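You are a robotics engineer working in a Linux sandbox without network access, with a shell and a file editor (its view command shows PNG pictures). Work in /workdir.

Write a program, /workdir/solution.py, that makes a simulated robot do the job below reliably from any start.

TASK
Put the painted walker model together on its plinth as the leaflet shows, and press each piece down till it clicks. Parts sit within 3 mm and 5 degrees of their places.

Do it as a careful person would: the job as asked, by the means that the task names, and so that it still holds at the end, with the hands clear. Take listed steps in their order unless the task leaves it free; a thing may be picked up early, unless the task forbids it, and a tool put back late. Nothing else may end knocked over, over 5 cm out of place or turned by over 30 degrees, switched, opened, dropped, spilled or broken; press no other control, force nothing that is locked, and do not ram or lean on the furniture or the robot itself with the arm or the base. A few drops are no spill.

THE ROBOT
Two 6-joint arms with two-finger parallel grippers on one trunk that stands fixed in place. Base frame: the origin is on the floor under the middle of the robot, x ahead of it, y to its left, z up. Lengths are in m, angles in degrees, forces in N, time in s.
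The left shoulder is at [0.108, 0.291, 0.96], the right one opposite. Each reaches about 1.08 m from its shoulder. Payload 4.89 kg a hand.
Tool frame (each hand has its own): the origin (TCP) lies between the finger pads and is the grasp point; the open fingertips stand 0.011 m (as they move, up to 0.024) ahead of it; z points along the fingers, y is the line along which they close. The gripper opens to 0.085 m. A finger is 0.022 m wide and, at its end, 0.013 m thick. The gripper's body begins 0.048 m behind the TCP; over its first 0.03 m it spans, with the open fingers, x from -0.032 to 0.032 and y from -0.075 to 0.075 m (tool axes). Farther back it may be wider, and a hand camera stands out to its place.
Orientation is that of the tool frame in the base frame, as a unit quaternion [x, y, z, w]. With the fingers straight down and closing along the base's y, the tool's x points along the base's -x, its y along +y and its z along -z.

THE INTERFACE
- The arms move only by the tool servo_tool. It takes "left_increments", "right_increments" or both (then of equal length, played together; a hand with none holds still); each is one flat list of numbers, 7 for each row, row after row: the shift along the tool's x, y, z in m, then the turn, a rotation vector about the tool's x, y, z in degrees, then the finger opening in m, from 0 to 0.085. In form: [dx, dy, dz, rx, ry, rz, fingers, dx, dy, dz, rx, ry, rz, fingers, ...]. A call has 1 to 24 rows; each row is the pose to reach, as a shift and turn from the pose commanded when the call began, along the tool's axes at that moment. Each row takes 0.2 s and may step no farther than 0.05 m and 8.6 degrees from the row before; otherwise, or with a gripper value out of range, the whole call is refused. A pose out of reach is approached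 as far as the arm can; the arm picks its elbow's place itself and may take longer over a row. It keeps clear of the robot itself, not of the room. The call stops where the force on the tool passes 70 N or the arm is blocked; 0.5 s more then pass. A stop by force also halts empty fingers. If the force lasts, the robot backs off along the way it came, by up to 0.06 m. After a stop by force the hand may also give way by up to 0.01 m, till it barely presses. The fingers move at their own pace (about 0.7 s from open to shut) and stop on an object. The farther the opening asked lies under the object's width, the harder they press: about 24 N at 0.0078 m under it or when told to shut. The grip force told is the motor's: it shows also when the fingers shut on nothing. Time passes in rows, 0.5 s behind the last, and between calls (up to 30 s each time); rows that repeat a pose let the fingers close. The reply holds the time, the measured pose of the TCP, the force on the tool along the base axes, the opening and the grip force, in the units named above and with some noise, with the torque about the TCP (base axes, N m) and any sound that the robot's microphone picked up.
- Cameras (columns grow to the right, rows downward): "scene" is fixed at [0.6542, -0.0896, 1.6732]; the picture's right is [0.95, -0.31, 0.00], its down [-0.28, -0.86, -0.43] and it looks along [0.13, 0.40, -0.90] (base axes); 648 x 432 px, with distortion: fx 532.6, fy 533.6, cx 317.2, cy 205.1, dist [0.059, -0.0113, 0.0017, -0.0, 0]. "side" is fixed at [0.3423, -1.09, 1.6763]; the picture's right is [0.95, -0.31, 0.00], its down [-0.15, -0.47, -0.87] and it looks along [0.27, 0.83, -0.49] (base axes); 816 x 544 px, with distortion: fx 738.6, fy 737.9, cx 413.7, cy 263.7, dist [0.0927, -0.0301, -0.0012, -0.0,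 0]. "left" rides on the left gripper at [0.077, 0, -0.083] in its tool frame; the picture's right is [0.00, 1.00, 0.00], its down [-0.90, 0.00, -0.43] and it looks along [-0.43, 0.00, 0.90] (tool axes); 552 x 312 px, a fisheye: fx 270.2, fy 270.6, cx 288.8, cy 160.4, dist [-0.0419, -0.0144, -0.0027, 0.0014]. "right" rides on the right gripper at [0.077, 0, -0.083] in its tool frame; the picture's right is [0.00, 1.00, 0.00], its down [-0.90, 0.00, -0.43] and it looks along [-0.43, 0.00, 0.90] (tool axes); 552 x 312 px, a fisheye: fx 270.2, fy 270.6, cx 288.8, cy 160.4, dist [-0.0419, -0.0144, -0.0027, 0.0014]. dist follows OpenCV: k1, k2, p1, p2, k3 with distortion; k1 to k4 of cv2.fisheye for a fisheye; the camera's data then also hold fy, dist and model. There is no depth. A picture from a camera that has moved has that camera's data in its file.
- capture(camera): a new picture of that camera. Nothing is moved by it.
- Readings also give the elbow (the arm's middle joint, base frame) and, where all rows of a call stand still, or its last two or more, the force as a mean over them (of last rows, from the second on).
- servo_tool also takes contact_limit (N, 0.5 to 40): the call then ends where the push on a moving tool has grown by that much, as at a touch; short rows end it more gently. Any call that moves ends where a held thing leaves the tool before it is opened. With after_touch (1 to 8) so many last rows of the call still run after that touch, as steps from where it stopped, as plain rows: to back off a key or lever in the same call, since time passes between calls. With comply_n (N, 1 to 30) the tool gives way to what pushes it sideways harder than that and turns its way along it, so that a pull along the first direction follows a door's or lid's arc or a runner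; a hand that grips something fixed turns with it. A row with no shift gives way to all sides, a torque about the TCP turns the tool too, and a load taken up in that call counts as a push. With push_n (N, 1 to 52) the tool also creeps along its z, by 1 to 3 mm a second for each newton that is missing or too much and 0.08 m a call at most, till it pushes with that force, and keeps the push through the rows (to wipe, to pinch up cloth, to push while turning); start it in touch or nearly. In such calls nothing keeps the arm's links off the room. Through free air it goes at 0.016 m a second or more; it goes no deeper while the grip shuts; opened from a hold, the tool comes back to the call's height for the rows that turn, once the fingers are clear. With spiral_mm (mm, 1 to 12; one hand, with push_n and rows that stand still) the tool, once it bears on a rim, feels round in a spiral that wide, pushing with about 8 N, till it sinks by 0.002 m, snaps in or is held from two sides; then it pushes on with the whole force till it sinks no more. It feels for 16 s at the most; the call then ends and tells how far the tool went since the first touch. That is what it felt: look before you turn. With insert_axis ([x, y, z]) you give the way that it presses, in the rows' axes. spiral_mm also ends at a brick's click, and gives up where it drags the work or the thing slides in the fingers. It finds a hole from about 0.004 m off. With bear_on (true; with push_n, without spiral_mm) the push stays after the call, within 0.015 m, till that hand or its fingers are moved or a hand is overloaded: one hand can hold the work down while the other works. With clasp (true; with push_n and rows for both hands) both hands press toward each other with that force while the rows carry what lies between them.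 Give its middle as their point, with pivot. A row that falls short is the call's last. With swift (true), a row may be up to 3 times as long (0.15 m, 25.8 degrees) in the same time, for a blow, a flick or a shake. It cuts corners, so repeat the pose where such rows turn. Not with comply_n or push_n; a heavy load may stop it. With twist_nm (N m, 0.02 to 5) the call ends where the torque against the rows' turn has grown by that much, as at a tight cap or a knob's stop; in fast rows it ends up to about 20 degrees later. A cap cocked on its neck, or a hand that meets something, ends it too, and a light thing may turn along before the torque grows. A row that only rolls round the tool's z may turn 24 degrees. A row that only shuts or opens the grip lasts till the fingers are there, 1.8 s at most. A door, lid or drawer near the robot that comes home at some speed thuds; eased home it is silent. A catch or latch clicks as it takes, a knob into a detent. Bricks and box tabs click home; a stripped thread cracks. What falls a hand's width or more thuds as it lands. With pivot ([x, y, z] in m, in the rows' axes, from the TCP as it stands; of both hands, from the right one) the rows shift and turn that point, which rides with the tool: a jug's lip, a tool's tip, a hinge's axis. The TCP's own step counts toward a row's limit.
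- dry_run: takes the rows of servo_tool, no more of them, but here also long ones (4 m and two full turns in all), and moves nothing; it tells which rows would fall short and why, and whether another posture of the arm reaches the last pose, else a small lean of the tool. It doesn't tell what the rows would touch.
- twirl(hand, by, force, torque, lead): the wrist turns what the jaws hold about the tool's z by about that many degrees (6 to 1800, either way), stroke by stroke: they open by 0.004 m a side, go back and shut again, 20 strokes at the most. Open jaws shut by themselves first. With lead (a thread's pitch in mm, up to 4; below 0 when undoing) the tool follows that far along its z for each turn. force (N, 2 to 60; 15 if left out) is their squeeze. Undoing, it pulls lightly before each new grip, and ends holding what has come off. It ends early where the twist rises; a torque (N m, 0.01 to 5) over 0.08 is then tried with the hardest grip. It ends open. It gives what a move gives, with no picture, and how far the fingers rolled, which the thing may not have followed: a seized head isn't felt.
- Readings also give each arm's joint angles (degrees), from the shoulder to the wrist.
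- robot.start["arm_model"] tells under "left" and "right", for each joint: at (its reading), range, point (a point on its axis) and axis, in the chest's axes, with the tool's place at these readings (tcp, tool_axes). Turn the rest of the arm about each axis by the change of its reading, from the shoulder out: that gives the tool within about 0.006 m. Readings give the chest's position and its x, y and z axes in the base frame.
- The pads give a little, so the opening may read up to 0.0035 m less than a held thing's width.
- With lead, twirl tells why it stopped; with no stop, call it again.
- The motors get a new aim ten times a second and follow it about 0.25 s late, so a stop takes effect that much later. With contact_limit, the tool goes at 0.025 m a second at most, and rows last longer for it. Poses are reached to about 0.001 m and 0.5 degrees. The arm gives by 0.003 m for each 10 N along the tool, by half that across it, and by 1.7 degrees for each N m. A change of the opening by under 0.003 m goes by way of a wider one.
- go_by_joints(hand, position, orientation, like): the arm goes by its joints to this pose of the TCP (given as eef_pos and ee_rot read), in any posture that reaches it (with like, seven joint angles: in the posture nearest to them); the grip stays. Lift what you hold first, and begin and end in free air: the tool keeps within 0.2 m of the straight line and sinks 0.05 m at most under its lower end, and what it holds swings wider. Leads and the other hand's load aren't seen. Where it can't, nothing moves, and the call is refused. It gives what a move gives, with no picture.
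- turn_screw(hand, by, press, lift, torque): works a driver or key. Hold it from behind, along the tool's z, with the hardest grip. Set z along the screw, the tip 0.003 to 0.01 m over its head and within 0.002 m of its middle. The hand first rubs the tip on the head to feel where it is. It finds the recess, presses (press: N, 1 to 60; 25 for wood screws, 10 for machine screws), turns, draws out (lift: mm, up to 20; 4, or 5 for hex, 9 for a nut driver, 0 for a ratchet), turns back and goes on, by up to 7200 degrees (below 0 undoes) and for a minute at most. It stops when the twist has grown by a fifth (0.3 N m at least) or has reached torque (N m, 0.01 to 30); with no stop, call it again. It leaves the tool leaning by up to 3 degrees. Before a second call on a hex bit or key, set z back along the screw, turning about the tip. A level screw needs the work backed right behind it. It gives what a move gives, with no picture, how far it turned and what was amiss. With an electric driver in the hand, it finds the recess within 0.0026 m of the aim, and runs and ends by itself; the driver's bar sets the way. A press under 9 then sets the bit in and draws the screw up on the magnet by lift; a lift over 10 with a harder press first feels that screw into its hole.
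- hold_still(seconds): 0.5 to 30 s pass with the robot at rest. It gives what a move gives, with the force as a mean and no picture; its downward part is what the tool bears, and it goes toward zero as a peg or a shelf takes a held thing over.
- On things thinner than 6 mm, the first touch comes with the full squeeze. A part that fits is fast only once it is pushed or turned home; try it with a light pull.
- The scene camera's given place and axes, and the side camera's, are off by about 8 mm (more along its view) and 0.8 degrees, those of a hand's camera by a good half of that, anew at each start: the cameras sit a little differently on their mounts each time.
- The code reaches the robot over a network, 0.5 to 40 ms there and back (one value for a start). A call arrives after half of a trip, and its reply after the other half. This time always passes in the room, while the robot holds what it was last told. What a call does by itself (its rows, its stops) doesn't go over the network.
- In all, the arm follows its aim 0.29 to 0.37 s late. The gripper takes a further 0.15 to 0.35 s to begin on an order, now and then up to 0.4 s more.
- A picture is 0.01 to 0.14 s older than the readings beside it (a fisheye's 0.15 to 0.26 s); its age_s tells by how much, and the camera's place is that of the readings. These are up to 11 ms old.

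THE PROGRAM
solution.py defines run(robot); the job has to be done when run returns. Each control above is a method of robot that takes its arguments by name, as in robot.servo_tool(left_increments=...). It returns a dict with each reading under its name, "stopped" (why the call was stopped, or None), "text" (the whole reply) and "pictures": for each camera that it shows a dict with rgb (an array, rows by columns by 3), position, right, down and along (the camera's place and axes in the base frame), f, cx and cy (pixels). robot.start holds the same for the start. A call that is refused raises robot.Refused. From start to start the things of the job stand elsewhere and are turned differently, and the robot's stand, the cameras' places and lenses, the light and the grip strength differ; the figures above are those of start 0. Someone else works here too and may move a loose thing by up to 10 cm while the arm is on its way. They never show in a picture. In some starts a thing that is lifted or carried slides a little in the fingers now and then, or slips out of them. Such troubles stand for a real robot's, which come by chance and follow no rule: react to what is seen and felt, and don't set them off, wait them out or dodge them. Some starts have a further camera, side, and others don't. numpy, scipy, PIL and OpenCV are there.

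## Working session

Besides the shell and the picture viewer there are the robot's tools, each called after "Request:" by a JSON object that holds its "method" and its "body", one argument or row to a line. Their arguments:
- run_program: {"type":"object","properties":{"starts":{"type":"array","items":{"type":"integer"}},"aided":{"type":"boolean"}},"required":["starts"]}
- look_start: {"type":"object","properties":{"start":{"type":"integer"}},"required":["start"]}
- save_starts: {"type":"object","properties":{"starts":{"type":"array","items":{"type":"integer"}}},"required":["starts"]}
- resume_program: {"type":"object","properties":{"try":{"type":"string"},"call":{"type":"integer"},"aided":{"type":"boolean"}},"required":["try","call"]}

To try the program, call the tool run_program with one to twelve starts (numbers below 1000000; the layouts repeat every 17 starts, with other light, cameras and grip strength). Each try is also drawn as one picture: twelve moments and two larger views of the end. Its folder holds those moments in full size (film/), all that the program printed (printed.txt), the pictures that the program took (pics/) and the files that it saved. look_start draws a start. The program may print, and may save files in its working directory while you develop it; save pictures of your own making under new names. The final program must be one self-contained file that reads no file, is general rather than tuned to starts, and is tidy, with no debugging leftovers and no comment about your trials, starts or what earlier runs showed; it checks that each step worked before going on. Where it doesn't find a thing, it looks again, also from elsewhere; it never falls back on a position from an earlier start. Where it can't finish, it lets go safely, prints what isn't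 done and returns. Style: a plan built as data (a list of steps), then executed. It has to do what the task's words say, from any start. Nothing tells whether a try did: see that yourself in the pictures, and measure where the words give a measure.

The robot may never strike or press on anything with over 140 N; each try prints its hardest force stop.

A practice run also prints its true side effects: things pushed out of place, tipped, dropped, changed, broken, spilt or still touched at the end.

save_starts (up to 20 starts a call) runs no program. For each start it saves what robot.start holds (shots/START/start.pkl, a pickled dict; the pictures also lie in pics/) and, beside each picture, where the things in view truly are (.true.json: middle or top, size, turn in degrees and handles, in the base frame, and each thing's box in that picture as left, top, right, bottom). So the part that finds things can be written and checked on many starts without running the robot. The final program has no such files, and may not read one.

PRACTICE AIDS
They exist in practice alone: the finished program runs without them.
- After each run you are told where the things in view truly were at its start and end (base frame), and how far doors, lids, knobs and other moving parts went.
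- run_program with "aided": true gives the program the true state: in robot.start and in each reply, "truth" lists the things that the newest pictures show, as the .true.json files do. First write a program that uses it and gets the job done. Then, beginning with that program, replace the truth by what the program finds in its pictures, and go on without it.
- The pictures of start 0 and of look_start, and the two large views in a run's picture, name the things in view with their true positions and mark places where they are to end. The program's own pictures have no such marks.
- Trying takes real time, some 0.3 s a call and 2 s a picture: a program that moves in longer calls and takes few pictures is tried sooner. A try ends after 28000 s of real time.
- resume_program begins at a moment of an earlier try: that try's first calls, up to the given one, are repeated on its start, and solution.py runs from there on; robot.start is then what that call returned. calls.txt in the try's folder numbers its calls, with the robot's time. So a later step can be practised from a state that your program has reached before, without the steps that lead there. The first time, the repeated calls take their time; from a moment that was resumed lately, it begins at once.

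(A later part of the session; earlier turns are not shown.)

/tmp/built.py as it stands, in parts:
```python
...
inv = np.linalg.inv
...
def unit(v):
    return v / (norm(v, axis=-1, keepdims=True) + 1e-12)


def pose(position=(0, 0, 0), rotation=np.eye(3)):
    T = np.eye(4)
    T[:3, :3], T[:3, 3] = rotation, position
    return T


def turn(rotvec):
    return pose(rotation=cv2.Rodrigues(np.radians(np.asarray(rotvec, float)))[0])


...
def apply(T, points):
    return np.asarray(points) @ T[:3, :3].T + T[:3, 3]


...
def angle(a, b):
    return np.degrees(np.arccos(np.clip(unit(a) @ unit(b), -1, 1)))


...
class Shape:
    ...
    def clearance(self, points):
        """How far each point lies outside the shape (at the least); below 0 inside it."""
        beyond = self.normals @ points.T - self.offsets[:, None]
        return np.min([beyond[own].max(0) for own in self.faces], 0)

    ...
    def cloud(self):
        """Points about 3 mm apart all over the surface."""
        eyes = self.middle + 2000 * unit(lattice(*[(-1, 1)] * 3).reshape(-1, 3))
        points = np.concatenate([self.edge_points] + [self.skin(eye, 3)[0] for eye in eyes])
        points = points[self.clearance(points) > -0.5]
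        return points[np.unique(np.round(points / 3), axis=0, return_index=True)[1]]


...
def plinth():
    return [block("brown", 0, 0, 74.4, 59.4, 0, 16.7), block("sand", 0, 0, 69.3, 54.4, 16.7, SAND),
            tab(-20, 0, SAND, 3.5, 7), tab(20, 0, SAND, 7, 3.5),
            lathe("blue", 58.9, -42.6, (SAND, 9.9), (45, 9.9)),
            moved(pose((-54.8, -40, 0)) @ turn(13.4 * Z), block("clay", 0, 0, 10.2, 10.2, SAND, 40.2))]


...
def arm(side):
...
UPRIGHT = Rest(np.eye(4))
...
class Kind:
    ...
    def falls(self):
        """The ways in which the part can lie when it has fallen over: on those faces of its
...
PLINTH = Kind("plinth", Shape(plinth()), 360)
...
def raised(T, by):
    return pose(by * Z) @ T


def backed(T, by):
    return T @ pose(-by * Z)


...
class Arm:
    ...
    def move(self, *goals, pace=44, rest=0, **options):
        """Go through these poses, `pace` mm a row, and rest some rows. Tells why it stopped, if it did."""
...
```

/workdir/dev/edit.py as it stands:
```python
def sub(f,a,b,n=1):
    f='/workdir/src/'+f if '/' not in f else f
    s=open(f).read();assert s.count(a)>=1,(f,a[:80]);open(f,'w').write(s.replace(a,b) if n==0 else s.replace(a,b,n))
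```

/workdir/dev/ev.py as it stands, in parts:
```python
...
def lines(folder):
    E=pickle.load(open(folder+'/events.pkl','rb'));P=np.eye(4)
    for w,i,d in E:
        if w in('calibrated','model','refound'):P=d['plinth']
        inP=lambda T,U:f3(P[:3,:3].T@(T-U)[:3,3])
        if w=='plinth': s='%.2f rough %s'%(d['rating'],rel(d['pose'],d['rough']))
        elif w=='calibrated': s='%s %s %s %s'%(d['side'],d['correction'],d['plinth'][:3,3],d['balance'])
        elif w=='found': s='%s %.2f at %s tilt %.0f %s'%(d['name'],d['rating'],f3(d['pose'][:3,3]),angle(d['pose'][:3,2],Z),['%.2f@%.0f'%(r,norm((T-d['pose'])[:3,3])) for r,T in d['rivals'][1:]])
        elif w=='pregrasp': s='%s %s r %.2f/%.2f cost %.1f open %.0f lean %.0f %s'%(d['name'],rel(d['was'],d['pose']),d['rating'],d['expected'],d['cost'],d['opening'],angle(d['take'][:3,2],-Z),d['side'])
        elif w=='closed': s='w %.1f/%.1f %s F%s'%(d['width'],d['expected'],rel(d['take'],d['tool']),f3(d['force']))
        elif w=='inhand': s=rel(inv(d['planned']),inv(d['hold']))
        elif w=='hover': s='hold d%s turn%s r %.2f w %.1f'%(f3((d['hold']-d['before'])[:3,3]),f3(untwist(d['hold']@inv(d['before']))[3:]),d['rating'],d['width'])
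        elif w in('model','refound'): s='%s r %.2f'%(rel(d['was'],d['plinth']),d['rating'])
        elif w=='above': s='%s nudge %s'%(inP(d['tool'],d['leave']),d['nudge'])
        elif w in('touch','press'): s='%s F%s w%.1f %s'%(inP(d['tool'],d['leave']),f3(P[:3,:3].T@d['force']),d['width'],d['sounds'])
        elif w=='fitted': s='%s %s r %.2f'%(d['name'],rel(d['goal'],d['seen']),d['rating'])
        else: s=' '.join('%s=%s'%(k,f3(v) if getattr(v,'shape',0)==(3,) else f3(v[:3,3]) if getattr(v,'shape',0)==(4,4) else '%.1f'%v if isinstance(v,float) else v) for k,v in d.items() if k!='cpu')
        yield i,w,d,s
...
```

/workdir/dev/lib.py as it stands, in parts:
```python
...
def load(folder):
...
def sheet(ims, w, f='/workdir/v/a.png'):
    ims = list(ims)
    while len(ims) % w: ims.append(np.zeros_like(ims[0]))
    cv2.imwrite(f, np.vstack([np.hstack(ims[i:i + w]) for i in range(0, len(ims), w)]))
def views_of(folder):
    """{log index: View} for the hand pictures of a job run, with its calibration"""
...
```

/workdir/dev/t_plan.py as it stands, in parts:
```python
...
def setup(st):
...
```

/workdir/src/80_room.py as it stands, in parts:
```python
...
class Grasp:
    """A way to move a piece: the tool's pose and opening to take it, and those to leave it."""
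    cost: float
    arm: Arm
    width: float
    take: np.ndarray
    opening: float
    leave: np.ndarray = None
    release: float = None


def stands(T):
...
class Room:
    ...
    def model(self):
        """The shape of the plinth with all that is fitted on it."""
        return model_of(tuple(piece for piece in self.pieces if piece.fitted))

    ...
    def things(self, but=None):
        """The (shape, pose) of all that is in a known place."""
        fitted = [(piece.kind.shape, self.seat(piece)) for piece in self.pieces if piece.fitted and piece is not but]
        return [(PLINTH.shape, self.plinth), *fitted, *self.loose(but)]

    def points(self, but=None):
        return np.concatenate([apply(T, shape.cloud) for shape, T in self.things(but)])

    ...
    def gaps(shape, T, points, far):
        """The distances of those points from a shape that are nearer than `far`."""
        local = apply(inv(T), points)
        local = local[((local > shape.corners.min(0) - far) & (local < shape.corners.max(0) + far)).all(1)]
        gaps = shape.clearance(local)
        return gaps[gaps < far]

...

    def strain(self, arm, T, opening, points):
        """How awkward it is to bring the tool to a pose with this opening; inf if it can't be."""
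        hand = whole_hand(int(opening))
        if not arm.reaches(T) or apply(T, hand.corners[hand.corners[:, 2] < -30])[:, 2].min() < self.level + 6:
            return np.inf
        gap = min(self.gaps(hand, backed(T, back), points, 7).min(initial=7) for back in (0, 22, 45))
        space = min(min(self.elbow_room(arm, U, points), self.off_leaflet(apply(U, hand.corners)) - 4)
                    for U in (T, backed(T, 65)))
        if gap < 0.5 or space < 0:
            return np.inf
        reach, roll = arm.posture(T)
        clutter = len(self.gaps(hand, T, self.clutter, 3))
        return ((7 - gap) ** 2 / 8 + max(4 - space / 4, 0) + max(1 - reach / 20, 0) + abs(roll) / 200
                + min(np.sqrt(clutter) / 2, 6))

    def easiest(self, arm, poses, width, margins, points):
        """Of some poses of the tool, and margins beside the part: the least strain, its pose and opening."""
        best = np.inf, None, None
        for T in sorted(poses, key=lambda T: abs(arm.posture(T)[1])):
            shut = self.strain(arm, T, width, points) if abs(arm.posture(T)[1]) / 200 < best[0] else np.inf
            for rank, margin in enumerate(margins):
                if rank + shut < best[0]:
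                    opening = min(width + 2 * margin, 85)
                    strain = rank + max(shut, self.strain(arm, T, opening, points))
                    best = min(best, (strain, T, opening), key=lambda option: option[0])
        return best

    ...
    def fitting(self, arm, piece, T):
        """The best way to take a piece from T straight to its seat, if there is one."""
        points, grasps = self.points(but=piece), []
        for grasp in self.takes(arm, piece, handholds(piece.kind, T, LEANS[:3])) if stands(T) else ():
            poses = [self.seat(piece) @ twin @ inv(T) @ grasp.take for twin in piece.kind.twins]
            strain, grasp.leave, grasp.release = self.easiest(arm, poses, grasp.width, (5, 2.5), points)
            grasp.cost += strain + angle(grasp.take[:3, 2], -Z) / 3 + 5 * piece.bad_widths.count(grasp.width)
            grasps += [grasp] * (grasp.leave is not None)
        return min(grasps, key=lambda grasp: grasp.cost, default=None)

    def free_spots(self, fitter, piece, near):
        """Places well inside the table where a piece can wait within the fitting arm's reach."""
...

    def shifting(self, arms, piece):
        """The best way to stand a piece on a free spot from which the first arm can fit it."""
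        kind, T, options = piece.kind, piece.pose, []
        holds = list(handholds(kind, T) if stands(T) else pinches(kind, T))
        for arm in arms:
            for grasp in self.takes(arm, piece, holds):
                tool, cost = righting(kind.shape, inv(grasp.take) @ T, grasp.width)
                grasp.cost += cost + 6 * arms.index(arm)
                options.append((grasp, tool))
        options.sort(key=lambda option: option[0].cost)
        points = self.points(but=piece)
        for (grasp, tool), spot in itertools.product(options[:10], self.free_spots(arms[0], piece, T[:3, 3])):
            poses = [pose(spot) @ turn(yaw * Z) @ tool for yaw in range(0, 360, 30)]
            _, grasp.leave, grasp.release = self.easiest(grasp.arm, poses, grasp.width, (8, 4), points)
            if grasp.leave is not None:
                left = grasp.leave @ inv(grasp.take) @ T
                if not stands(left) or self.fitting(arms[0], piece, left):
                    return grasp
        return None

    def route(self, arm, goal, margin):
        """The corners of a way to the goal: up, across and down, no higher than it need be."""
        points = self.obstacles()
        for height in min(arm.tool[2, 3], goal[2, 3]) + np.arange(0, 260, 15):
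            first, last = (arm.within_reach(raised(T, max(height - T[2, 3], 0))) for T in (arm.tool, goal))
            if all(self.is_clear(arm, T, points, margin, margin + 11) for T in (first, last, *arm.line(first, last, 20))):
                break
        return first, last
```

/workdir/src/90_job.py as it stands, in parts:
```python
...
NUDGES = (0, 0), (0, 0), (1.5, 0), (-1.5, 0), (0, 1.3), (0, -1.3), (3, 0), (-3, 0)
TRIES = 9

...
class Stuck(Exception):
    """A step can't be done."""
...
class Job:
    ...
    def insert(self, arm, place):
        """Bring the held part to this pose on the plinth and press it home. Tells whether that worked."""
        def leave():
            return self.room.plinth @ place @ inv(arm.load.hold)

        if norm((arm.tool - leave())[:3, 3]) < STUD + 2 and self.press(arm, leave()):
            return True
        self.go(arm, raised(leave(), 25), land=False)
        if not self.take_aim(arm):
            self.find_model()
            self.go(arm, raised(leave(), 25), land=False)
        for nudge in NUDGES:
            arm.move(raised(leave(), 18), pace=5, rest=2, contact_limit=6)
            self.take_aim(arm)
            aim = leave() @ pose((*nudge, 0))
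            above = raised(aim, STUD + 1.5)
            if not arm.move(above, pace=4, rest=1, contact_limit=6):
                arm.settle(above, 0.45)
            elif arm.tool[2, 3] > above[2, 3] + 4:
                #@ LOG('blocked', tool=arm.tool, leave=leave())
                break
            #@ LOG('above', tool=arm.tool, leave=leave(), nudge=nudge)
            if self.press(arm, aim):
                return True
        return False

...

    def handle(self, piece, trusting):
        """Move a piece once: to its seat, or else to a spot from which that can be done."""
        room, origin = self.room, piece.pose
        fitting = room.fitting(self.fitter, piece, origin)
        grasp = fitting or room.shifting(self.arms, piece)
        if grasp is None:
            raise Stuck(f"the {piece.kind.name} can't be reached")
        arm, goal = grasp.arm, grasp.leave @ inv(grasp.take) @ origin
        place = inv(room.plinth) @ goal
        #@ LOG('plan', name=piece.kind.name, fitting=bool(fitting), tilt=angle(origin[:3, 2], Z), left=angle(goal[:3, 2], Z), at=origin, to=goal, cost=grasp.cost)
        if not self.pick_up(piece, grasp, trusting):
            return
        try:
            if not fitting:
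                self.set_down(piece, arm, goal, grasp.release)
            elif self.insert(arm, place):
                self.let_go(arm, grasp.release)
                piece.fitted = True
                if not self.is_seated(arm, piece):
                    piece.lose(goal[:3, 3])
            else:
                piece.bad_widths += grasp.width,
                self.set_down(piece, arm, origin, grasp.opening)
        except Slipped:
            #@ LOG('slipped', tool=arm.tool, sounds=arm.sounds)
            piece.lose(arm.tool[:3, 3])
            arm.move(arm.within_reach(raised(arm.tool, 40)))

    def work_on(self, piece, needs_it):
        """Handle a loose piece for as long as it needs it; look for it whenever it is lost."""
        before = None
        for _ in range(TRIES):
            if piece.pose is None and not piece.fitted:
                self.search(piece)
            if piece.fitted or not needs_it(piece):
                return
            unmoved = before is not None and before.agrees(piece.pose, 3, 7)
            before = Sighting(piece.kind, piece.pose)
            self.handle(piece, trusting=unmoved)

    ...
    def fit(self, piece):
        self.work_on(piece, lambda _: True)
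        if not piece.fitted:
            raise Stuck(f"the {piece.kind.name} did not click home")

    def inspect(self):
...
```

Request:
{"method": "run_program", "body": {
  "starts": [37,40,49,27,55,58,63,60],
  "aided": true
}}

```text
start 37: the program ran to its end; ended at 698 s after 344 calls; force stops 0; side effects: none; picture: runs/015_start37/film.png
truly, at the start (base frame, m): walker plinth middle [0.711, 0.29, 0.763], turned -105.0 degrees; red leg middle [0.974, 0.297, 0.772], turned -22.0 degrees; yellow leg middle [0.971, 0.075, 0.772], turned -7.0 degrees; hip block middle [0.702, 0.459, 0.752], turned 32.0 degrees; green torso middle [0.863, 0.3, 0.762], turned -79.0 degrees; cream cockpit middle [0.88, 0.491, 0.756], turned -111.0 degrees; black engine middle [0.808, 0.105, 0.756], turned 94.0 degrees; copper exhaust pipe middle [0.736, 0.138, 0.759], turned -142.0 degrees; copper exhaust pipe middle [0.819, 0.162, 0.759], turned 68.0 degrees; drill arm middle [0.796, 0.445, 0.769], turned 93.0 degrees; red shoulder dome middle [0.972, 0.379, 0.748], turned 158.0 degrees; claw arm middle [0.931, 0.153, 0.769], turned 174.0 degrees; yellow shoulder dome middle [0.84, 0.213, 0.748], turned -153.0 degrees; white signal pod middle [0.653, 0.15, 0.751], turned 67.0 degrees; radar dish middle [0.75, 0.539, 0.75], turned -146.0 degrees; round battlement middle [0.678, 0.01, 0.749], turned -90.0 degrees
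truly, at the end (base frame, m): walker plinth middle [0.707, 0.29, 0.763], turned -105.0 degrees; red leg middle [0.71, 0.31, 0.795], turned -104.0 degrees; yellow leg middle [0.7, 0.271, 0.795], turned -104.0 degrees; hip block middle [0.709, 0.289, 0.833], turned 75.0 degrees; green torso middle [0.708, 0.29, 0.861], turned -105.0 degrees; cream cockpit middle [0.679, 0.297, 0.861], turned -105.0 degrees; black engine middle [0.737, 0.282, 0.861], turned -104.0 degrees; copper exhaust pipe middle [0.74, 0.294, 0.889], turned -127.0 degrees; copper exhaust pipe middle [0.734, 0.27, 0.889], turned 156.0 degrees; drill arm middle [0.698, 0.337, 0.85], turned -105.0 degrees; red shoulder dome middle [0.72, 0.332, 0.881], turned -123.0 degrees; claw arm middle [0.677, 0.253, 0.85], turned -106.0 degrees; yellow shoulder dome middle [0.697, 0.247, 0.881], turned -75.0 degrees; white signal pod middle [0.709, 0.289, 0.888], turned 75.0 degrees; radar dish middle [0.709, 0.289, 0.902], turned 125.0 degrees; red thumb nut middle [0.372, 0.775, 0.824], turned 0.0 degrees

start 40: the program ran to its end; ended at 700 s after 346 calls; force stops 0; side effects: none; picture: runs/015_start40/film.png
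truly, at the start (base frame, m): walker plinth middle [0.712, 0.271, 0.763], turned -84.0 degrees; red leg middle [0.889, 0.473, 0.772], turned -29.0 degrees; yellow leg middle [0.951, 0.07, 0.772], turned 91.0 degrees; hip block middle [0.806, 0.46, 0.752], turned 26.0 degrees; green torso middle [0.839, 0.299, 0.762], turned -92.0 degrees; cream cockpit middle [0.719, 0.393, 0.756], turned 154.0 degrees; black engine middle [0.676, 0.153, 0.756], turned -10.0 degrees; copper exhaust pipe middle [0.861, 0.211, 0.759], turned 90.0 degrees; copper exhaust pipe middle [0.822, 0.395, 0.759], turned -43.0 degrees; drill arm middle [0.688, 0.518, 0.769], turned -155.0 degrees; red shoulder dome middle [0.938, 0.414, 0.748], turned 18.0 degrees; claw arm middle [0.759, 0.118, 0.769], turned -90.0 degrees; yellow shoulder dome middle [0.842, 0.059, 0.748], turned 179.0 degrees; white signal pod middle [0.765, 0.06, 0.751], turned 166.0 degrees; radar dish middle [0.796, 0.577, 0.75], turned -100.0 degrees; portcullis middle [0.735, -0.064, 0.767], turned -90.0 degrees
truly, at the end (base frame, m): walker plinth middle [0.71, 0.27, 0.763], turned -84.0 degrees; red leg middle [0.705, 0.29, 0.795], turned -84.0 degrees; yellow leg middle [0.71, 0.25, 0.795], turned -83.0 degrees; hip block middle [0.711, 0.27, 0.833], turned -84.0 degrees; green torso middle [0.71, 0.27, 0.861], turned -84.0 degrees; cream cockpit middle [0.681, 0.267, 0.861], turned -83.0 degrees; black engine middle [0.74, 0.274, 0.861], turned -83.0 degrees; copper exhaust pipe middle [0.738, 0.285, 0.889], turned 106.0 degrees; copper exhaust pipe middle [0.741, 0.262, 0.889], turned -133.0 degrees; drill arm middle [0.684, 0.311, 0.85], turned -84.0 degrees; red shoulder dome middle [0.706, 0.314, 0.881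], turned -72.0 degrees; claw arm middle [0.695, 0.224, 0.85], turned -83.0 degrees; yellow shoulder dome middle [0.716, 0.227, 0.881], turned 106.0 degrees; white signal pod middle [0.711, 0.27, 0.888], turned -83.0 degrees; radar dish middle [0.711, 0.27, 0.902], turned -143.0 degrees; red thumb nut middle [0.372, 0.775, 0.824], turned 0.0 degrees

start 49: the program ran to its end; ended at 751 s after 357 calls; force stops 0; side effects: none; picture: runs/015_start49/film.png
truly, at the start (base frame, m): walker plinth middle [0.695, 0.226, 0.763], turned -106.0 degrees; red leg middle [0.908, 0.199, 0.772], turned -97.0 degrees; yellow leg middle [0.82, 0.301, 0.772], turned -81.0 degrees; hip block middle [0.832, 0.38, 0.752], turned -171.0 degrees; green torso middle [0.964, 0.092, 0.762], turned -87.0 degrees; cream cockpit middle [0.651, 0.543, 0.756], turned -71.0 degrees; black engine middle [0.822, 0.026, 0.756], turned 14.0 degrees; copper exhaust pipe middle [0.867, 0.106, 0.759], turned 98.0 degrees; copper exhaust pipe middle [0.835, 0.238, 0.759], turned -42.0 degrees; drill arm middle [0.643, 0.39, 0.769], turned -128.0 degrees; red shoulder dome middle [0.643, 0.466, 0.748], turned 37.0 degrees; claw arm middle [0.923, 0.369, 0.769], turned 88.0 degrees; yellow shoulder dome middle [0.927, 0.284, 0.748], turned -61.0 degrees; white signal pod middle [0.664, 0.061, 0.751], turned -30.0 degrees; radar dish middle [0.72, 0.44, 0.75], turned 46.0 degrees; red thumb nut middle [0.372, 0.725, 0.824], turned 0.0 degrees
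truly, at the end (base frame, m): walker plinth middle [0.68, 0.168, 0.763], turned -107.0 degrees; red leg middle [0.683, 0.188, 0.795], turned -108.0 degrees; yellow leg middle [0.672, 0.149, 0.795], turned -107.0 degrees; hip block middle [0.681, 0.168, 0.833], turned -107.0 degrees; green torso middle [0.68, 0.168, 0.861], turned -107.0 degrees; cream cockpit middle [0.652, 0.176, 0.861], turned -107.0 degrees; black engine middle [0.709, 0.159, 0.861], turned -106.0 degrees; copper exhaust pipe middle [0.712, 0.171, 0.889], turned 99.0 degrees; copper exhaust pipe middle [0.705, 0.148, 0.889], turned 13.0 degrees; drill arm middle [0.672, 0.216, 0.85], turned -107.0 degrees; red shoulder dome middle [0.694, 0.21, 0.881], turned 19.0 degrees; claw arm middle [0.648, 0.131, 0.85], turned -106.0 degrees; yellow shoulder dome middle [0.668, 0.125, 0.881], turned 13.0 degrees; white signal pod middle [0.681, 0.168, 0.888], turned -107.0 degrees; radar dish middle [0.681, 0.167, 0.902], turned -1.0 degrees; cork holder middle [0.3, 0.725, 0.868], turned 0.0 degrees

start 27: the program ran to its end; ended at 730 s after 328 calls; force stops 0; side effects: none; picture: runs/015_start27/film.png
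truly, at the start (base frame, m): walker plinth middle [0.704, 0.214, 0.763], turned -91.0 degrees; red leg middle [0.948, 0.341, 0.772], turned 75.0 degrees; yellow leg middle [0.672, 0.078, 0.772], turned 140.0 degrees; hip block middle [0.758, 0.389, 0.752], turned 172.0 degrees; green torso middle [0.84, 0.175, 0.762], turned -81.0 degrees; cream cockpit middle [0.836, 0.477, 0.756], turned 79.0 degrees; black engine middle [0.824, -0.019, 0.756], turned -166.0 degrees; copper exhaust pipe middle [0.959, 0.118, 0.759], turned -33.0 degrees; copper exhaust pipe middle [0.963, 0.186, 0.759], turned 48.0 degrees; drill arm middle [0.825, 0.319, 0.769], turned -92.0 degrees; red shoulder dome middle [0.916, 0.067, 0.748], turned -162.0 degrees; claw arm middle [0.93, -0.008, 0.769], turned -18.0 degrees; yellow shoulder dome middle [0.848, 0.053, 0.748], turned 48.0 degrees; white signal pod middle [0.723, 0.02, 0.751], turned 49.0 degrees; radar dish middle [0.751, 0.33, 0.75], turned 113.0 degrees; red thumb nut middle [0.372, 0.675, 0.824], turned 0.0 degrees
truly, at the end (base frame, m): walker plinth middle [0.701, 0.215, 0.763], turned -91.0 degrees; red leg middle [0.699, 0.235, 0.795], turned -91.0 degrees; yellow leg middle [0.698, 0.195, 0.795], turned -90.0 degrees; hip block middle [0.702, 0.215, 0.833], turned 89.0 degrees; green torso middle [0.702, 0.215, 0.861], turned -91.0 degrees; cream cockpit middle [0.672, 0.215, 0.861], turned -91.0 degrees; black engine middle [0.731, 0.214, 0.861], turned 89.0 degrees; copper exhaust pipe middle [0.731, 0.226, 0.889], turned -30.0 degrees; copper exhaust pipe middle [0.731, 0.202, 0.889], turned 125.0 degrees; drill arm middle [0.68, 0.258, 0.85], turned -91.0 degrees; red shoulder dome middle [0.703, 0.259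, 0.881], turned 117.0 degrees; claw arm middle [0.68, 0.171, 0.85], turned -90.0 degrees; yellow shoulder dome middle [0.702, 0.171, 0.881], turned -40.0 degrees; white signal pod middle [0.702, 0.215, 0.888], turned 89.0 degrees; radar dish middle [0.702, 0.215, 0.902], turned -170.0 degrees; extractor grille middle [0.3, 0.675, 0.827], turned 0.0 degrees

start 55: the program ran to its end; ended at 854 s after 391 calls; force stops 0; side effects: none; picture: runs/015_start55/film.png
truly, at the start (base frame, m): walker plinth middle [0.799, 0.179, 0.763], turned -83.0 degrees; red leg middle [1.05, 0.266, 0.772], turned 152.0 degrees; yellow leg middle [0.945, -0.03, 0.772], turned 33.0 degrees; hip block middle [0.811, 0.366, 0.752], turned -41.0 degrees; green torso middle [0.937, 0.172, 0.762], turned 19.0 degrees; cream cockpit middle [0.753, 0.444, 0.756], turned 0.0 degrees; black engine middle [0.798, 0.041, 0.756], turned -168.0 degrees; copper exhaust pipe middle [0.864, 0.067, 0.759], turned -27.0 degrees; copper exhaust pipe middle [1.072, 0.218, 0.759], turned -33.0 degrees; drill arm middle [0.93, 0.314, 0.769], turned 141.0 degrees; red shoulder dome middle [0.943, 0.44, 0.748], turned 171.0 degrees; claw arm middle [0.928, 0.064, 0.769], turned -175.0 degrees; yellow shoulder dome middle [0.823, -0.022, 0.748], turned -133.0 degrees; white signal pod middle [0.766, -0.009, 0.751], turned -21.0 degrees; radar dish middle [0.742, 0.307, 0.75], turned -91.0 degrees; red thumb nut middle [0.472, 0.675, 0.824], turned 0.0 degrees
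truly, at the end (base frame, m): walker plinth middle [0.794, 0.179, 0.763], turned -83.0 degrees; red leg middle [0.789, 0.198, 0.795], turned -84.0 degrees; yellow leg middle [0.794, 0.159, 0.795], turned -84.0 degrees; hip block middle [0.794, 0.179, 0.833], turned -83.0 degrees; green torso middle [0.794, 0.179, 0.861], turned -83.0 degrees; cream cockpit middle [0.764, 0.175, 0.861], turned -83.0 degrees; black engine middle [0.823, 0.182, 0.861], turned 98.0 degrees; copper exhaust pipe middle [0.822, 0.194, 0.889], turned -14.0 degrees; copper exhaust pipe middle [0.825, 0.17, 0.889], turned -117.0 degrees; drill arm middle [0.767, 0.219, 0.85], turned -83.0 degrees; red shoulder dome middle [0.789, 0.222, 0.881], turned 82.0 degrees; claw arm middle [0.779, 0.132, 0.85], turned -83.0 degrees; yellow shoulder dome middle [0.8, 0.135, 0.881], turned 150.0 degrees; white signal pod middle [0.795, 0.179, 0.888], turned 97.0 degrees; radar dish middle [0.795, 0.179, 0.902], turned -138.0 degrees; cork holder middle [0.4, 0.675, 0.868], turned 0.0 degrees

start 58: the program ran to its end; ended at 389 s after 146 calls; force stops 0; side effects: none; picture: runs/015_start58/film.png
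truly, at the start (base frame, m): walker plinth middle [0.812, 0.175, 0.763], turned -90.0 degrees; red leg middle [0.894, 0.434, 0.772], turned -172.0 degrees; yellow leg middle [1.053, -0.021, 0.772], turned -85.0 degrees; hip block middle [0.808, 0.311, 0.752], turned 93.0 degrees; green torso middle [1.007, 0.173, 0.762], turned -18.0 degrees; cream cockpit middle [0.942, 0.384, 0.756], turned -137.0 degrees; black engine middle [0.757, 0.046, 0.756], turned 128.0 degrees; copper exhaust pipe middle [0.794, -0.042, 0.759], turned -102.0 degrees; copper exhaust pipe middle [0.862, -0.055, 0.759], turned 12.0 degrees; drill arm middle [0.948, 0.273, 0.769], turned -3.0 degrees; red shoulder dome middle [0.823, 0.038, 0.748], turned 0.0 degrees; claw arm middle [0.997, 0.046, 0.769], turned -27.0 degrees; yellow shoulder dome middle [0.878, -0.01, 0.748], turned -93.0 degrees; white signal pod middle [0.744, -0.023, 0.751], turned -152.0 degrees; radar dish middle [0.786, 0.39, 0.75], turned -177.0 degrees; round battlement middle [0.778, -0.09, 0.749], turned -90.0 degrees
truly, at the end (base frame, m): walker plinth middle [0.812, 0.175, 0.763], turned -90.0 degrees; red leg middle [0.809, 0.195, 0.795], turned -90.0 degrees; yellow leg middle [0.809, 0.155, 0.795], turned -91.0 degrees; hip block middle [0.804, 0.307, 0.752], turned 95.0 degrees; green torso middle [0.846, 0.341, 0.762], turned 62.0 degrees; cream cockpit middle [0.942, 0.384, 0.756], turned -137.0 degrees; black engine middle [0.757, 0.046, 0.756], turned 128.0 degrees; copper exhaust pipe middle [0.794, -0.042, 0.759], turned -102.0 degrees; copper exhaust pipe middle [0.862, -0.055, 0.759], turned 12.0 degrees; drill arm middle [0.948, 0.273, 0.769], turned -3.0 degrees; red shoulder dome middle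 [0.823, 0.038, 0.748], turned 0.0 degrees; claw arm middle [0.921, 0.184, 0.769], turned 0.0 degrees; yellow shoulder dome middle [0.878, -0.01, 0.748], turned -93.0 degrees; white signal pod middle [0.744, -0.023, 0.751], turned -152.0 degrees; radar dish middle [0.786, 0.39, 0.75], turned -177.0 degrees; cork holder middle [0.4, 0.675, 0.868], turned 0.0 degrees
Stopped: the hip block can't be reached. Not done: fit the hip block, fit the torso, fit the engine, fit the cockpit, fit the exhaust pipe, fit the exhaust pipe, fit the drill arm, fit the claw arm, fit the red dome, fit the yellow dome, fit the signal pod, fit the radar dish, look the model over.

start 63: the program ran to its end; ended at 769 s after 362 calls; force stops 0; side effects: none; picture: runs/015_start63/film.png
truly, at the start (base frame, m): walker plinth middle [0.794, 0.177, 0.763], turned -88.0 degrees; red leg middle [0.884, 0.483, 0.772], turned 99.0 degrees; yellow leg middle [1.044, 0.033, 0.772], turned 31.0 degrees; hip block middle [0.808, 0.367, 0.752], turned -179.0 degrees; green torso middle [0.933, 0.179, 0.762], turned -90.0 degrees; cream cockpit middle [0.903, 0.107, 0.756], turned 13.0 degrees; black engine middle [0.762, 0.058, 0.756], turned -15.0 degrees; copper exhaust pipe middle [0.956, 0.273, 0.759], turned 58.0 degrees; copper exhaust pipe middle [0.802, 0.01, 0.759], turned 16.0 degrees; drill arm middle [1.023, 0.19, 0.769], turned -178.0 degrees; red shoulder dome middle [0.763, 0.32, 0.748], turned -75.0 degrees; claw arm middle [0.881, 0.006, 0.769], turned 27.0 degrees; yellow shoulder dome middle [0.743, -0.03, 0.748], turned 55.0 degrees; white signal pod middle [0.984, -0.011, 0.751], turned -15.0 degrees; radar dish middle [0.913, 0.346, 0.75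], turned -143.0 degrees; round battlement middle [0.778, -0.09, 0.749], turned -90.0 degrees
truly, at the end (base frame, m): walker plinth middle [0.791, 0.178, 0.763], turned -88.0 degrees; red leg middle [0.787, 0.198, 0.795], turned -88.0 degrees; yellow leg middle [0.789, 0.158, 0.795], turned -88.0 degrees; hip block middle [0.792, 0.178, 0.833], turned 92.0 degrees; green torso middle [0.791, 0.178, 0.861], turned -87.0 degrees; cream cockpit middle [0.761, 0.177, 0.861], turned -87.0 degrees; black engine middle [0.821, 0.18, 0.861], turned -87.0 degrees; copper exhaust pipe middle [0.82, 0.192, 0.889], turned 45.0 degrees; copper exhaust pipe middle [0.821, 0.168, 0.889], turned -74.0 degrees; drill arm middle [0.767, 0.22, 0.85], turned -88.0 degrees; red shoulder dome middle [0.79, 0.222, 0.881], turned -165.0 degrees; claw arm middle [0.773, 0.133, 0.85], turned -87.0 degrees; yellow shoulder dome middle [0.794, 0.134, 0.881], turned -20.0 degrees; white signal pod middle [0.792, 0.178, 0.888], turned 93.0 degrees; radar dish middle [0.792, 0.178, 0.902], turned -143.0 degrees; cork holder middle [0.4, 0.675, 0.868], turned 0.0 degrees

start 60: the program ran to its end; ended at 751 s after 363 calls; force stops 0; side effects: none; picture: runs/015_start60/film.png
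truly, at the start (base frame, m): walker plinth middle [0.746, 0.277, 0.763], turned -93.0 degrees; red leg middle [0.727, 0.425, 0.772], turned -69.0 degrees; yellow leg middle [0.681, 0.158, 0.772], turned -59.0 degrees; hip block middle [0.845, 0.425, 0.752], turned -40.0 degrees; green torso middle [1.0, 0.171, 0.762], turned 161.0 degrees; cream cockpit middle [0.93, 0.281, 0.756], turned 46.0 degrees; black engine middle [0.874, 0.275, 0.756], turned -113.0 degrees; copper exhaust pipe middle [1.032, 0.295, 0.759], turned 51.0 degrees; copper exhaust pipe middle [0.69, 0.097, 0.759], turned -42.0 degrees; drill arm middle [0.814, 0.141, 0.769], turned -73.0 degrees; red shoulder dome middle [0.973, 0.484, 0.748], turned 61.0 degrees; claw arm middle [0.878, 0.34, 0.769], turned -91.0 degrees; yellow shoulder dome middle [0.81, 0.072, 0.748], turned 40.0 degrees; white signal pod middle [0.894, 0.103, 0.751], turned 31.0 degrees; radar dish middle [0.801, 0.502, 0.75], turned -158.0 degrees; round battlement middle [0.728, 0.01, 0.749], turned -90.0 degrees
truly, at the end (base frame, m): walker plinth middle [0.744, 0.278, 0.763], turned -93.0 degrees; red leg middle [0.742, 0.299, 0.795], turned -93.0 degrees; yellow leg middle [0.74, 0.259, 0.795], turned -93.0 degrees; hip block middle [0.745, 0.278, 0.833], turned 87.0 degrees; green torso middle [0.744, 0.278, 0.861], turned -93.0 degrees; cream cockpit middle [0.714, 0.28, 0.861], turned -94.0 degrees; black engine middle [0.774, 0.277, 0.861], turned 87.0 degrees; copper exhaust pipe middle [0.773, 0.265, 0.889], turned 112.0 degrees; copper exhaust pipe middle [0.774, 0.289, 0.889], turned -57.0 degrees; drill arm middle [0.724, 0.323, 0.85], turned -93.0 degrees; red shoulder dome middle [0.747, 0.322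, 0.881], turned 136.0 degrees; claw arm middle [0.721, 0.236, 0.85], turned -93.0 degrees; yellow shoulder dome middle [0.742, 0.234, 0.881], turned 9.0 degrees; white signal pod middle [0.745, 0.278, 0.888], turned 87.0 degrees; radar dish middle [0.745, 0.278, 0.902], turned 123.0 degrees; red thumb nut middle [0.422, 0.775, 0.824], turned 0.0 degrees
```

View /workdir/runs/015_start58/film.png

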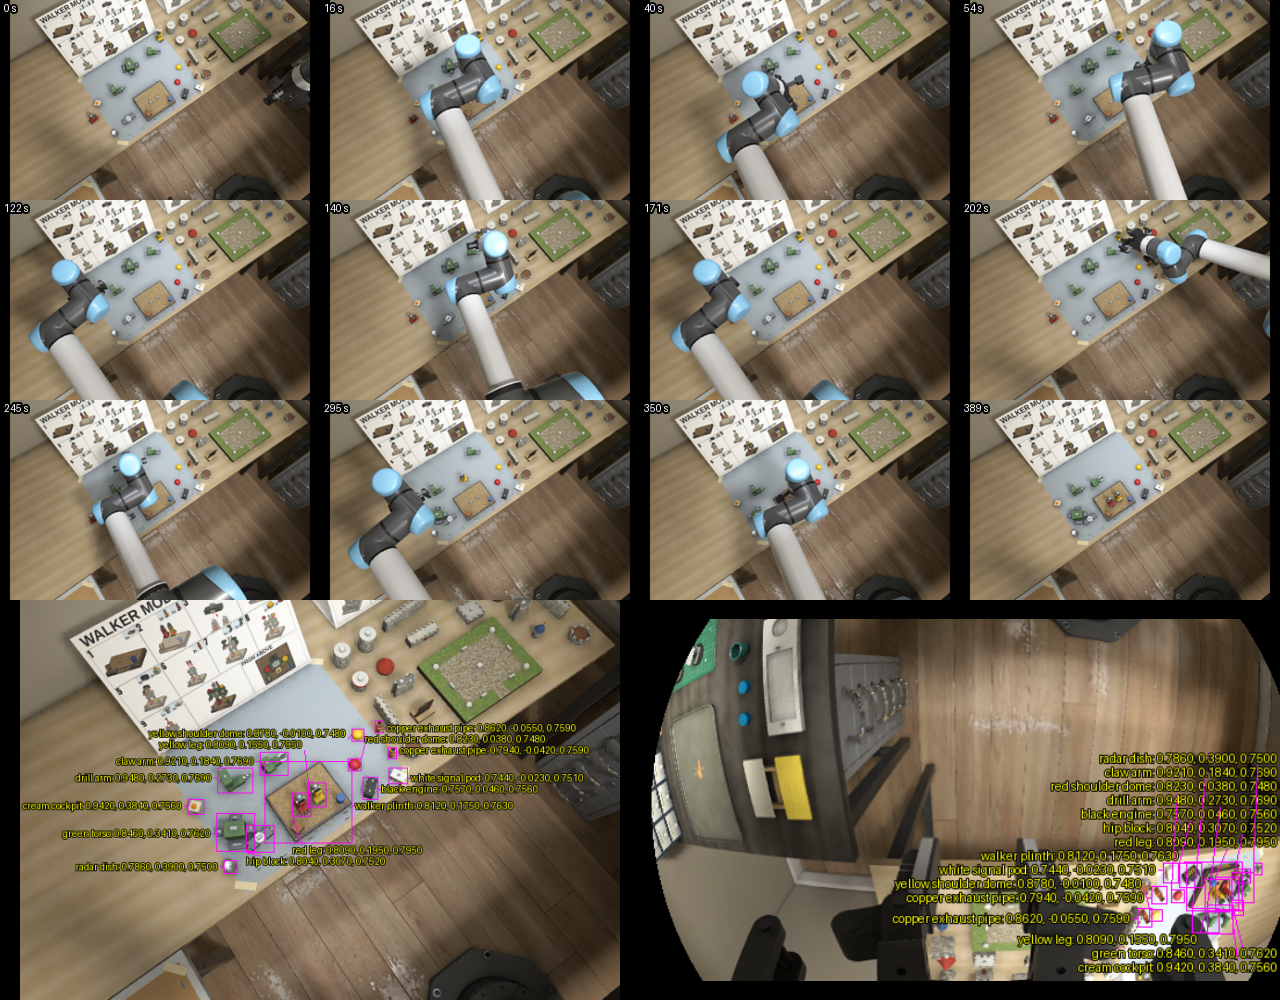

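```bash
cd /workdir/dev; python3 ev.py 015_start60 "" 145 180 | cut -c1-170; python3 - <<'EOF'
from lib import *
for f in sorted(glob.glob('/workdir/runs/01[1-5]*/events.pkl')):
    E=pickle.load(open(f,'rb'));log=None
    for w,i,d in E:
        if w=='pregrasp': p=d
        if w=='closed': c=d;ic=i
        if w=='slipped':
            log=log or pickle.load(open(f.replace('events','log'),'rb'));o=log[i][2];s=p['side']
            print(f.split('/')[-2],i,p['name'],'lean %.0f w %.0f'%(angle(p['take'][:3,2],-Z),c['width']),'grip %.0f N'%log[ic][2][s+'_finger_force'],'after %.1f s'%(o['time_s']-log[ic][2]['time_s']),'moved',(d['tool']-c['tool'])[:3,3].round(0),str(o['stopped'])[:60])
EOF
```

```text
147 closed w 42.1/42.0 [-0.1 -0.6 0.2 |-0.0 -0.0 -0.1] F(1.0 0.0 -0.3)
148 inhand [0.3 -0.2 0.2 |-0.0 0.1 0.0]
151 hover hold d(-0.2 0.0 0.1) turn(-0.0 -0.3 -0.1) r 0.52 w 42.1
151 model [-0.4 -0.3 0.0 |-0.0 0.0 0.2] r 0.70
153 hover hold d(0.0 0.0 -0.0) turn(-0.1 -0.0 0.0) r 0.51 w 42.1
153 model [0.1 0.4 0.0 |-0.0 -0.0 -0.0] r 0.71
154 blocked tool=(775.9 276.3 904.3) leave=(777.3 276.7 872.6)
157 hover hold d(0.2 -0.0 0.1) turn(0.1 0.6 0.2) r 0.64 w 42.1
159 setdown tool=(863.4 419.2 768.3) leave=(863.3 419.6 768.3) force=(0.1 0.8 1.0)
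161 released tool=(862.9 419.5 768.3) force=(-0.2 0.3 -0.7)
163 plan name=engine fitting=True tilt=0.0 left=0.0 at=(863.2 417.1 741.1) to=(774.7 277.0 845.6) cost=6.2
165 pregrasp engine [-0.9 -0.4 0.0 |-0.0 -0.0 0.4] r 0.87/0.81 cost 6.2 open 60 lean 0 left
168 closed w 42.2/42.0 [0.4 1.0 -0.6 |0.4 -0.1 -0.2] F(-0.7 0.2 3.1)
169 inhand [0.6 0.0 -0.6 |0.5 -0.4 0.4]
172 hover hold d(-0.4 0.0 0.2) turn(0.0 -1.6 -0.2) r 0.53 w 42.2
172 model [-0.3 -0.4 0.0 |-0.0 -0.0 0.0] r 0.72
174 hover hold d(0.0 -0.0 0.0) turn(0.0 0.1 -0.1) r 0.54 w 42.2
174 model [-0.0 0.5 0.0 |-0.0 -0.0 -0.0] r 0.71
176 above (0.1 0.3 8.8) nudge (0, 0)
177 touch (0.0 0.5 -0.3) F(1.9 -0.3 -0.1) w42.2 heard: snap
179 released tool=(777.1 277.1 873.2) force=(-0.7 0.0 -0.1)
012_start22 106 torso lean 0 w 34 grip 40 N after 2.7 s moved [ -9. -13. 104.] stopped in row 9 (left hand): the held thing left the tool; 
012_start24 130 torso lean 24 w 34 grip 44 N after 2.3 s moved [-13.  17.  75.] stopped in row 8 (left hand): the held thing left the tool; 
012_start29 128 torso lean 0 w 34 grip 38 N after 3.0 s moved [-94.   0. 118.] stopped in row 11 (left hand): the held thing left the tool;
015_start27 59 yellow leg lean 0 w 20 grip 44 N after 2.9 s moved [ 2.  9. 90.] stopped in row 10 (left hand): the held thing left the tool;
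015_start55 140 torso lean 0 w 34 grip 42 N after 2.5 s moved [ -6.   3. 118.] stopped in row 8 (left hand): the held thing left the tool; 
015_start55 159 torso lean 12 w 34 grip 42 N after 3.1 s moved [ -8.   2. 107.] stopped in row 9 (left hand): the held thing left the tool; 
015_start58 85 torso lean 24 w 34 grip 34 N after 4.0 s moved [-130.  160.   63.] stopped in row 16 (left hand): the held thing left the tool;
```

```bash
cd /workdir/dev; python3 - <<'EOF'
from lib import *
log,E,get=views_of('/workdir/runs/015_start60')
for i in list(range(149,157))+list(range(170,178)):
    n,kw,o=log[i]
    if n=='servo_tool': print(i,(1000*np.array(o['left_eef_pos'])).round(1),o['left_contact_force'],len(kw['left_increments'])//7,kw.get('contact_limit'),str(o['stopped'])[:80],[(t['name'],t['centre'],t['tilt']) for t in o['truth'] if t['name'] in('black engine','green torso')] if 'truth' in o else '')
sheet([cv2.resize(get(i).rgb[...,::-1],None,fx=1.5,fy=1.5) for i in(151,153)],2)
EOF
```

```text
149 [776.2 275.3 917.8] [0.5, -0.6, -0.8] 22 None None [('green torso', [0.746, 0.279, 0.861], 0), ('black engine', [0.774, 0.275, 0.906], 0)]
150 [776.3 275.3 917.8] [0.2, -1.0, 0.0] 3 None None [('green torso', [0.746, 0.279, 0.861], 0), ('black engine', [0.774, 0.276, 0.906], 0)]
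152 [775.8 276.3 904.3] [0.3, 0.2, 1.4] 8 6 stopped in row 5 (left hand): the force on the tool changed by as much as was as [('green torso', [0.746, 0.279, 0.861], 0), ('black engine', [0.773, 0.277, 0.893], 0)]
154 [775.9 276.3 904.3] [0.1, -0.3, 0.3] 7 6 stopped in row 3 (left hand): the force on the tool changed by as much as was as [('green torso', [0.746, 0.279, 0.861], 0), ('black engine', [0.773, 0.277, 0.893], 0)]
155 [866.6 420.5 800.5] [-0.1, -0.6, 0.4] 22 None None [('green torso', [0.746, 0.279, 0.861], 0), ('black engine', [0.866, 0.418, 0.789], 0)]
156 [864.8 420.6 795.9] [0.0, -0.2, -0.1] 3 None None [('green torso', [0.746, 0.279, 0.861], 0), ('black engine', [0.865, 0.418, 0.784], 0)]
170 [778.1 276.9 917. ] [0.1, 0.5, -0.9] 22 None None [('green torso', [0.746, 0.279, 0.861], 0), ('black engine', [0.776, 0.277, 0.905], 0)]
171 [778.1 277.1 917. ] [-0.4, 0.4, -0.3] 3 None None [('green torso', [0.746, 0.279, 0.861], 0), ('black engine', [0.776, 0.277, 0.905], 0)]
173 [776.9 275.9 892.9] [0.3, 1.0, -1.3] 8 6 None [('green torso', [0.746, 0.279, 0.861], 0), ('black engine', [0.774, 0.276, 0.881], 1)]
175 [777.5 277.8 882.1] [-0.3, 0.1, -0.5] 4 6 None [('green torso', [0.746, 0.279, 0.861], 0), ('black engine', [0.775, 0.278, 0.87], 1)]
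176 [777.8 277.  882.2] [0.3, 0.2, 0.1] 2 None None [('green torso', [0.746, 0.279, 0.861], 0), ('black engine', [0.775, 0.277, 0.87], 1)]
177 [778.  277.1 873.1] [-0.4, -1.9, -0.1] 12 6 stopped in row 12 (left hand): the force on the tool changed by as much as was a [('green torso', [0.746, 0.279, 0.861], 0), ('black engine', [0.775, 0.277, 0.861], 1)]
```

```bash
cd /workdir/dev; python3 - <<'EOF'
from edit import sub
sub('80_room.py','''    """A way to move a piece: the tool's pose and opening to take it, and those to leave it."""''',
'''    """A way to move a piece: the tool's pose and opening to take it, and those to leave it,
    on the table or, if it `fits`, on the model."""''')
sub('80_room.py','''    release: float = None
''','''    release: float = None
    fits: bool = False
''')
sub('80_room.py','''    def strain(self, arm, T, opening, points):
        """How awkward it is to bring the tool to a pose with this opening; inf if it can't be."""''',
'''    def strain(self, arm, T, opening, points, withdrawn):
        """How awkward it is to have the tool at a pose with this opening, and `withdrawn` from
        there; inf if it can't be."""''')
sub('80_room.py','self.gaps(hand, backed(T, back), points, 7).min(initial=7) for back in (0, 22, 45))','self.gaps(hand, withdrawn(T, by), points, 7).min(initial=7) for by in (0, 22, 45))')
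sub('80_room.py','for U in (T, backed(T, 65)))','for U in (T, withdrawn(T, 65)))')
sub('80_room.py','shut = self.strain(arm, T, width, points) if','shut = self.strain(arm, T, width, points, raised) if')
sub('80_room.py','self.strain(arm, T, opening, points))','self.strain(arm, T, opening, points, backed))')
sub('80_room.py','''            grasps += [grasp] * (grasp.leave is not None)
''','''            grasp.fits = True
            grasps += [grasp] * (grasp.leave is not None)
''')
sub('80_room.py','''    def shifting(self, arms, piece):
        """The best way to stand a piece on a free spot from which the first arm can fit it."""''',
'''    def shifting(self, arms, piece, away=(0, 0, 0)):
        """The best way to stand a piece on a free spot, about so far away, from which the first
        arm can fit it."""''')
sub('80_room.py','self.free_spots(arms[0], piece, T[:3, 3]))','self.free_spots(arms[0], piece, T[:3, 3] + away))')
sub('80_room.py','''    def route(self''','''    def clearing(self, arms, other, piece):
        """The best way to move another piece off, if it lies close by this one."""
        clouds = [apply(each.pose, each.kind.shape.cloud[::4]) for each in (piece, other)]
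        if cdist(*clouds).min() > 35:
            return None
        return self.shifting(arms, other, 150 * unit((other.pose - piece.pose)[:3, 3]))

    def route(self''')
sub('90_job.py','''        def leave():
            return self.room.plinth @ place @ inv(arm.load.hold)

''','''        def leave():
            return self.room.plinth @ place @ inv(arm.load.hold)

        def hover(height):
            """Above the seat and a little outward, to pass the walls of the model."""
            return self.room.plinth @ pose((*0.1 * place[:2, 3], height)) @ place @ inv(arm.load.hold)

''')
sub('90_job.py','raised(leave(), 25), land=False)','hover(25), land=False)',0)
sub('90_job.py','arm.move(raised(leave(), 18), pace=5','arm.move(hover(18), pace=5')
sub('90_job.py','''    def handle(self, piece, trusting):
        """Move a piece once: to its seat, or else to a spot from which that can be done."""
        room, origin = self.room, piece.pose
        fitting = room.fitting(self.fitter, piece, origin)
        grasp = fitting or room.shifting(self.arms, piece)
        if grasp is None:
            raise Stuck(f"the {piece.kind.name} can't be reached")
''','''    def handle(self, piece, grasp, trusting):
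        """Move a piece once, as the grasp tells."""
        room, origin = self.room, piece.pose
''')
sub('90_job.py','fitting=bool(fitting)','fitting=grasp.fits')
sub('90_job.py','            if not fitting:\n','            if not grasp.fits:\n')
sub('90_job.py','''    def work_on(self, piece, needs_it):
        """Handle a loose piece for as long as it needs it; look for it whenever it is lost."""''',
'''    def work_on(self, piece, next_grasp):
        """Handle a loose piece for as long as there is a next grasp; look for it whenever it is lost."""''')
sub('90_job.py','''            if piece.fitted or not needs_it(piece):
                return
''','''            grasp = not piece.fitted and next_grasp(piece)
            if not grasp:
                return
''')
sub('90_job.py','self.handle(piece, trusting=unmoved)','self.handle(piece, grasp, trusting=unmoved)')
sub('90_job.py','''        self.work_on(piece, lambda _: True)
        if not piece.fitted:
            raise Stuck(f"the {piece.kind.name} did not click home")
''','''        """Put a piece in its place, if need be by way of a better spot, or once its neighbours are off."""
        room = self.room
        for _ in range(3):
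            self.work_on(piece, lambda _: room.fitting(self.fitter, piece, piece.pose) or room.shifting(self.arms, piece))
            if piece.fitted:
                return
            for other in room.pieces:
                if other is not piece and other.pose is not None and piece.pose is not None:
                    self.work_on(other, lambda near: room.clearing(self.arms, near, piece))
        raise Stuck(f"the {piece.kind.name} could not be put in its place")
''')
sub('90_job.py','TRIES = 9','TRIES = 7')
EOF
cat > t_hem.py <<'EOF'
"""drop a piece against a neighbour / the plinth at random; can the job go on?"""
from t_plan import *
def trial(seed):
    rng=np.random.default_rng(seed);st=int(rng.integers(17));job,V=SET.get(st) or SET.setdefault(st,setup(st));room=job.room
    saved=[(p,p.pose) for p in room.pieces];n=int(rng.choice([0,1,2,3,3,3,3,4,5,6,8,9,10,12,13]))
    for p in room.pieces[:n]: p.fitted=True;p.pose=None
    p=room.pieces[n];rest=UPRIGHT if rng.random()<.5 else p.kind.falls[rng.integers(len(p.kind.falls))]
    start=p.pose[:3,3];p.pose=None;pts=room.points();tree=cKDTree(pts)
    for _ in range(3000):
        s=rng.random();xy=start*(1-s)+s*room.plinth[:3,3]+rng.normal(0,25,3);T=pose((*xy[:2],room.level))@turn(rng.uniform(0,360)*Z)@rest.pose
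        c=apply(T,p.kind.shape.cloud);d=tree.query(c)[0].min()
        if 1.6<d<6 and all(sh.clearance(apply(inv(U),c[::4])).min()>0 for sh,U in room.things()) and (xy[:2]@room.table[:,:2].T+room.table[:,2]).max()<0: break
    p.pose=T;out='direct'
    way=lambda: room.fitting(job.fitter,p,p.pose) or room.shifting(job.arms,p)
    if not way():
        for k in range(2):
            for o in room.pieces:
                if o is not p and o.pose is not None:
                    g=room.clearing(job.arms,o,p)
                    if g: o.pose=g.leave@inv(g.take)@o.pose
            ok=way()
            if ok: break
        near=[(cdist(apply(U,sh.cloud[::3]),c[::3]).min(),sh) for sh,U in room.things(but=p)];near=[next(k.name for k in [PLINTH]+[q.kind for q in room.pieces] if k.shape is sh) for d,sh in near if d<25]
        out=('cleared' if ok else 'STUCK')+' '+str(near)+' at '+str(apply(inv(room.plinth),T[:3,3])[:2].round())
    r='%d L%d %s %s %s'%(seed,st,p.kind.name,'up' if rest is UPRIGHT else 'fallen%.0f'%angle(rest.pose[:3,2],Z),out)
    for q,U in saved: q.pose=U;q.fitted=False
    SET[st]=job,None
    return r
SET={}
if __name__=='__main__':
    from multiprocessing import Pool
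    R=[]
    for l in Pool(2).imap_unordered(trial,range(int(sys.argv[1]),int(sys.argv[2]))):
        R.append(l)
        if 'direct' not in l: print(l,flush=True)
    print(len(R),sum('direct' in l for l in R))
EOF
time OMP_NUM_THREADS=1 OPENBLAS_NUM_THREADS=1 timeout 570 python3 t_hem.py 0 120
```

```text
16 L9 cockpit up STUCK ['plinth'] at [23. 77.]
21 L5 claw arm fallen66 STUCK ['plinth'] at [74. 74.]
34 L1 red leg fallen94 STUCK ['plinth'] at [-101.  -39.]
37 L2 drill arm fallen66 STUCK ['plinth'] at [-71.  76.]
45 L15 cockpit fallen90 cleared [] at [-174.  -81.]
49 L0 torso fallen125 cleared [] at [ 21. 197.]
52 L16 exhaust pipe fallen88 cleared ['plinth'] at [123.  58.]
84 L11 drill arm fallen91 cleared ['plinth'] at [-121.  -41.]
87 L10 cockpit fallen142 cleared ['plinth'] at [-110.   88.]
93 L16 radar dish fallen69 STUCK ['plinth'] at [-85.  66.]
94 L0 torso fallen151 cleared ['signal pod'] at [-12. 131.]
96 L14 drill arm fallen94 STUCK ['plinth'] at [-61. 107.]
110 L10 signal pod fallen139 STUCK ['plinth'] at [ 95. -29.]
115 L10 drill arm fallen66 cleared ['plinth'] at [-96. 104.]
118 L6 signal pod fallen118 STUCK ['plinth'] at [ 95. -19.]
119 L7 radar dish fallen158 STUCK ['plinth'] at [-92. -10.]
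120 104
real	6m11.937s
user	12m2.808s
sys	0m2.890s
```

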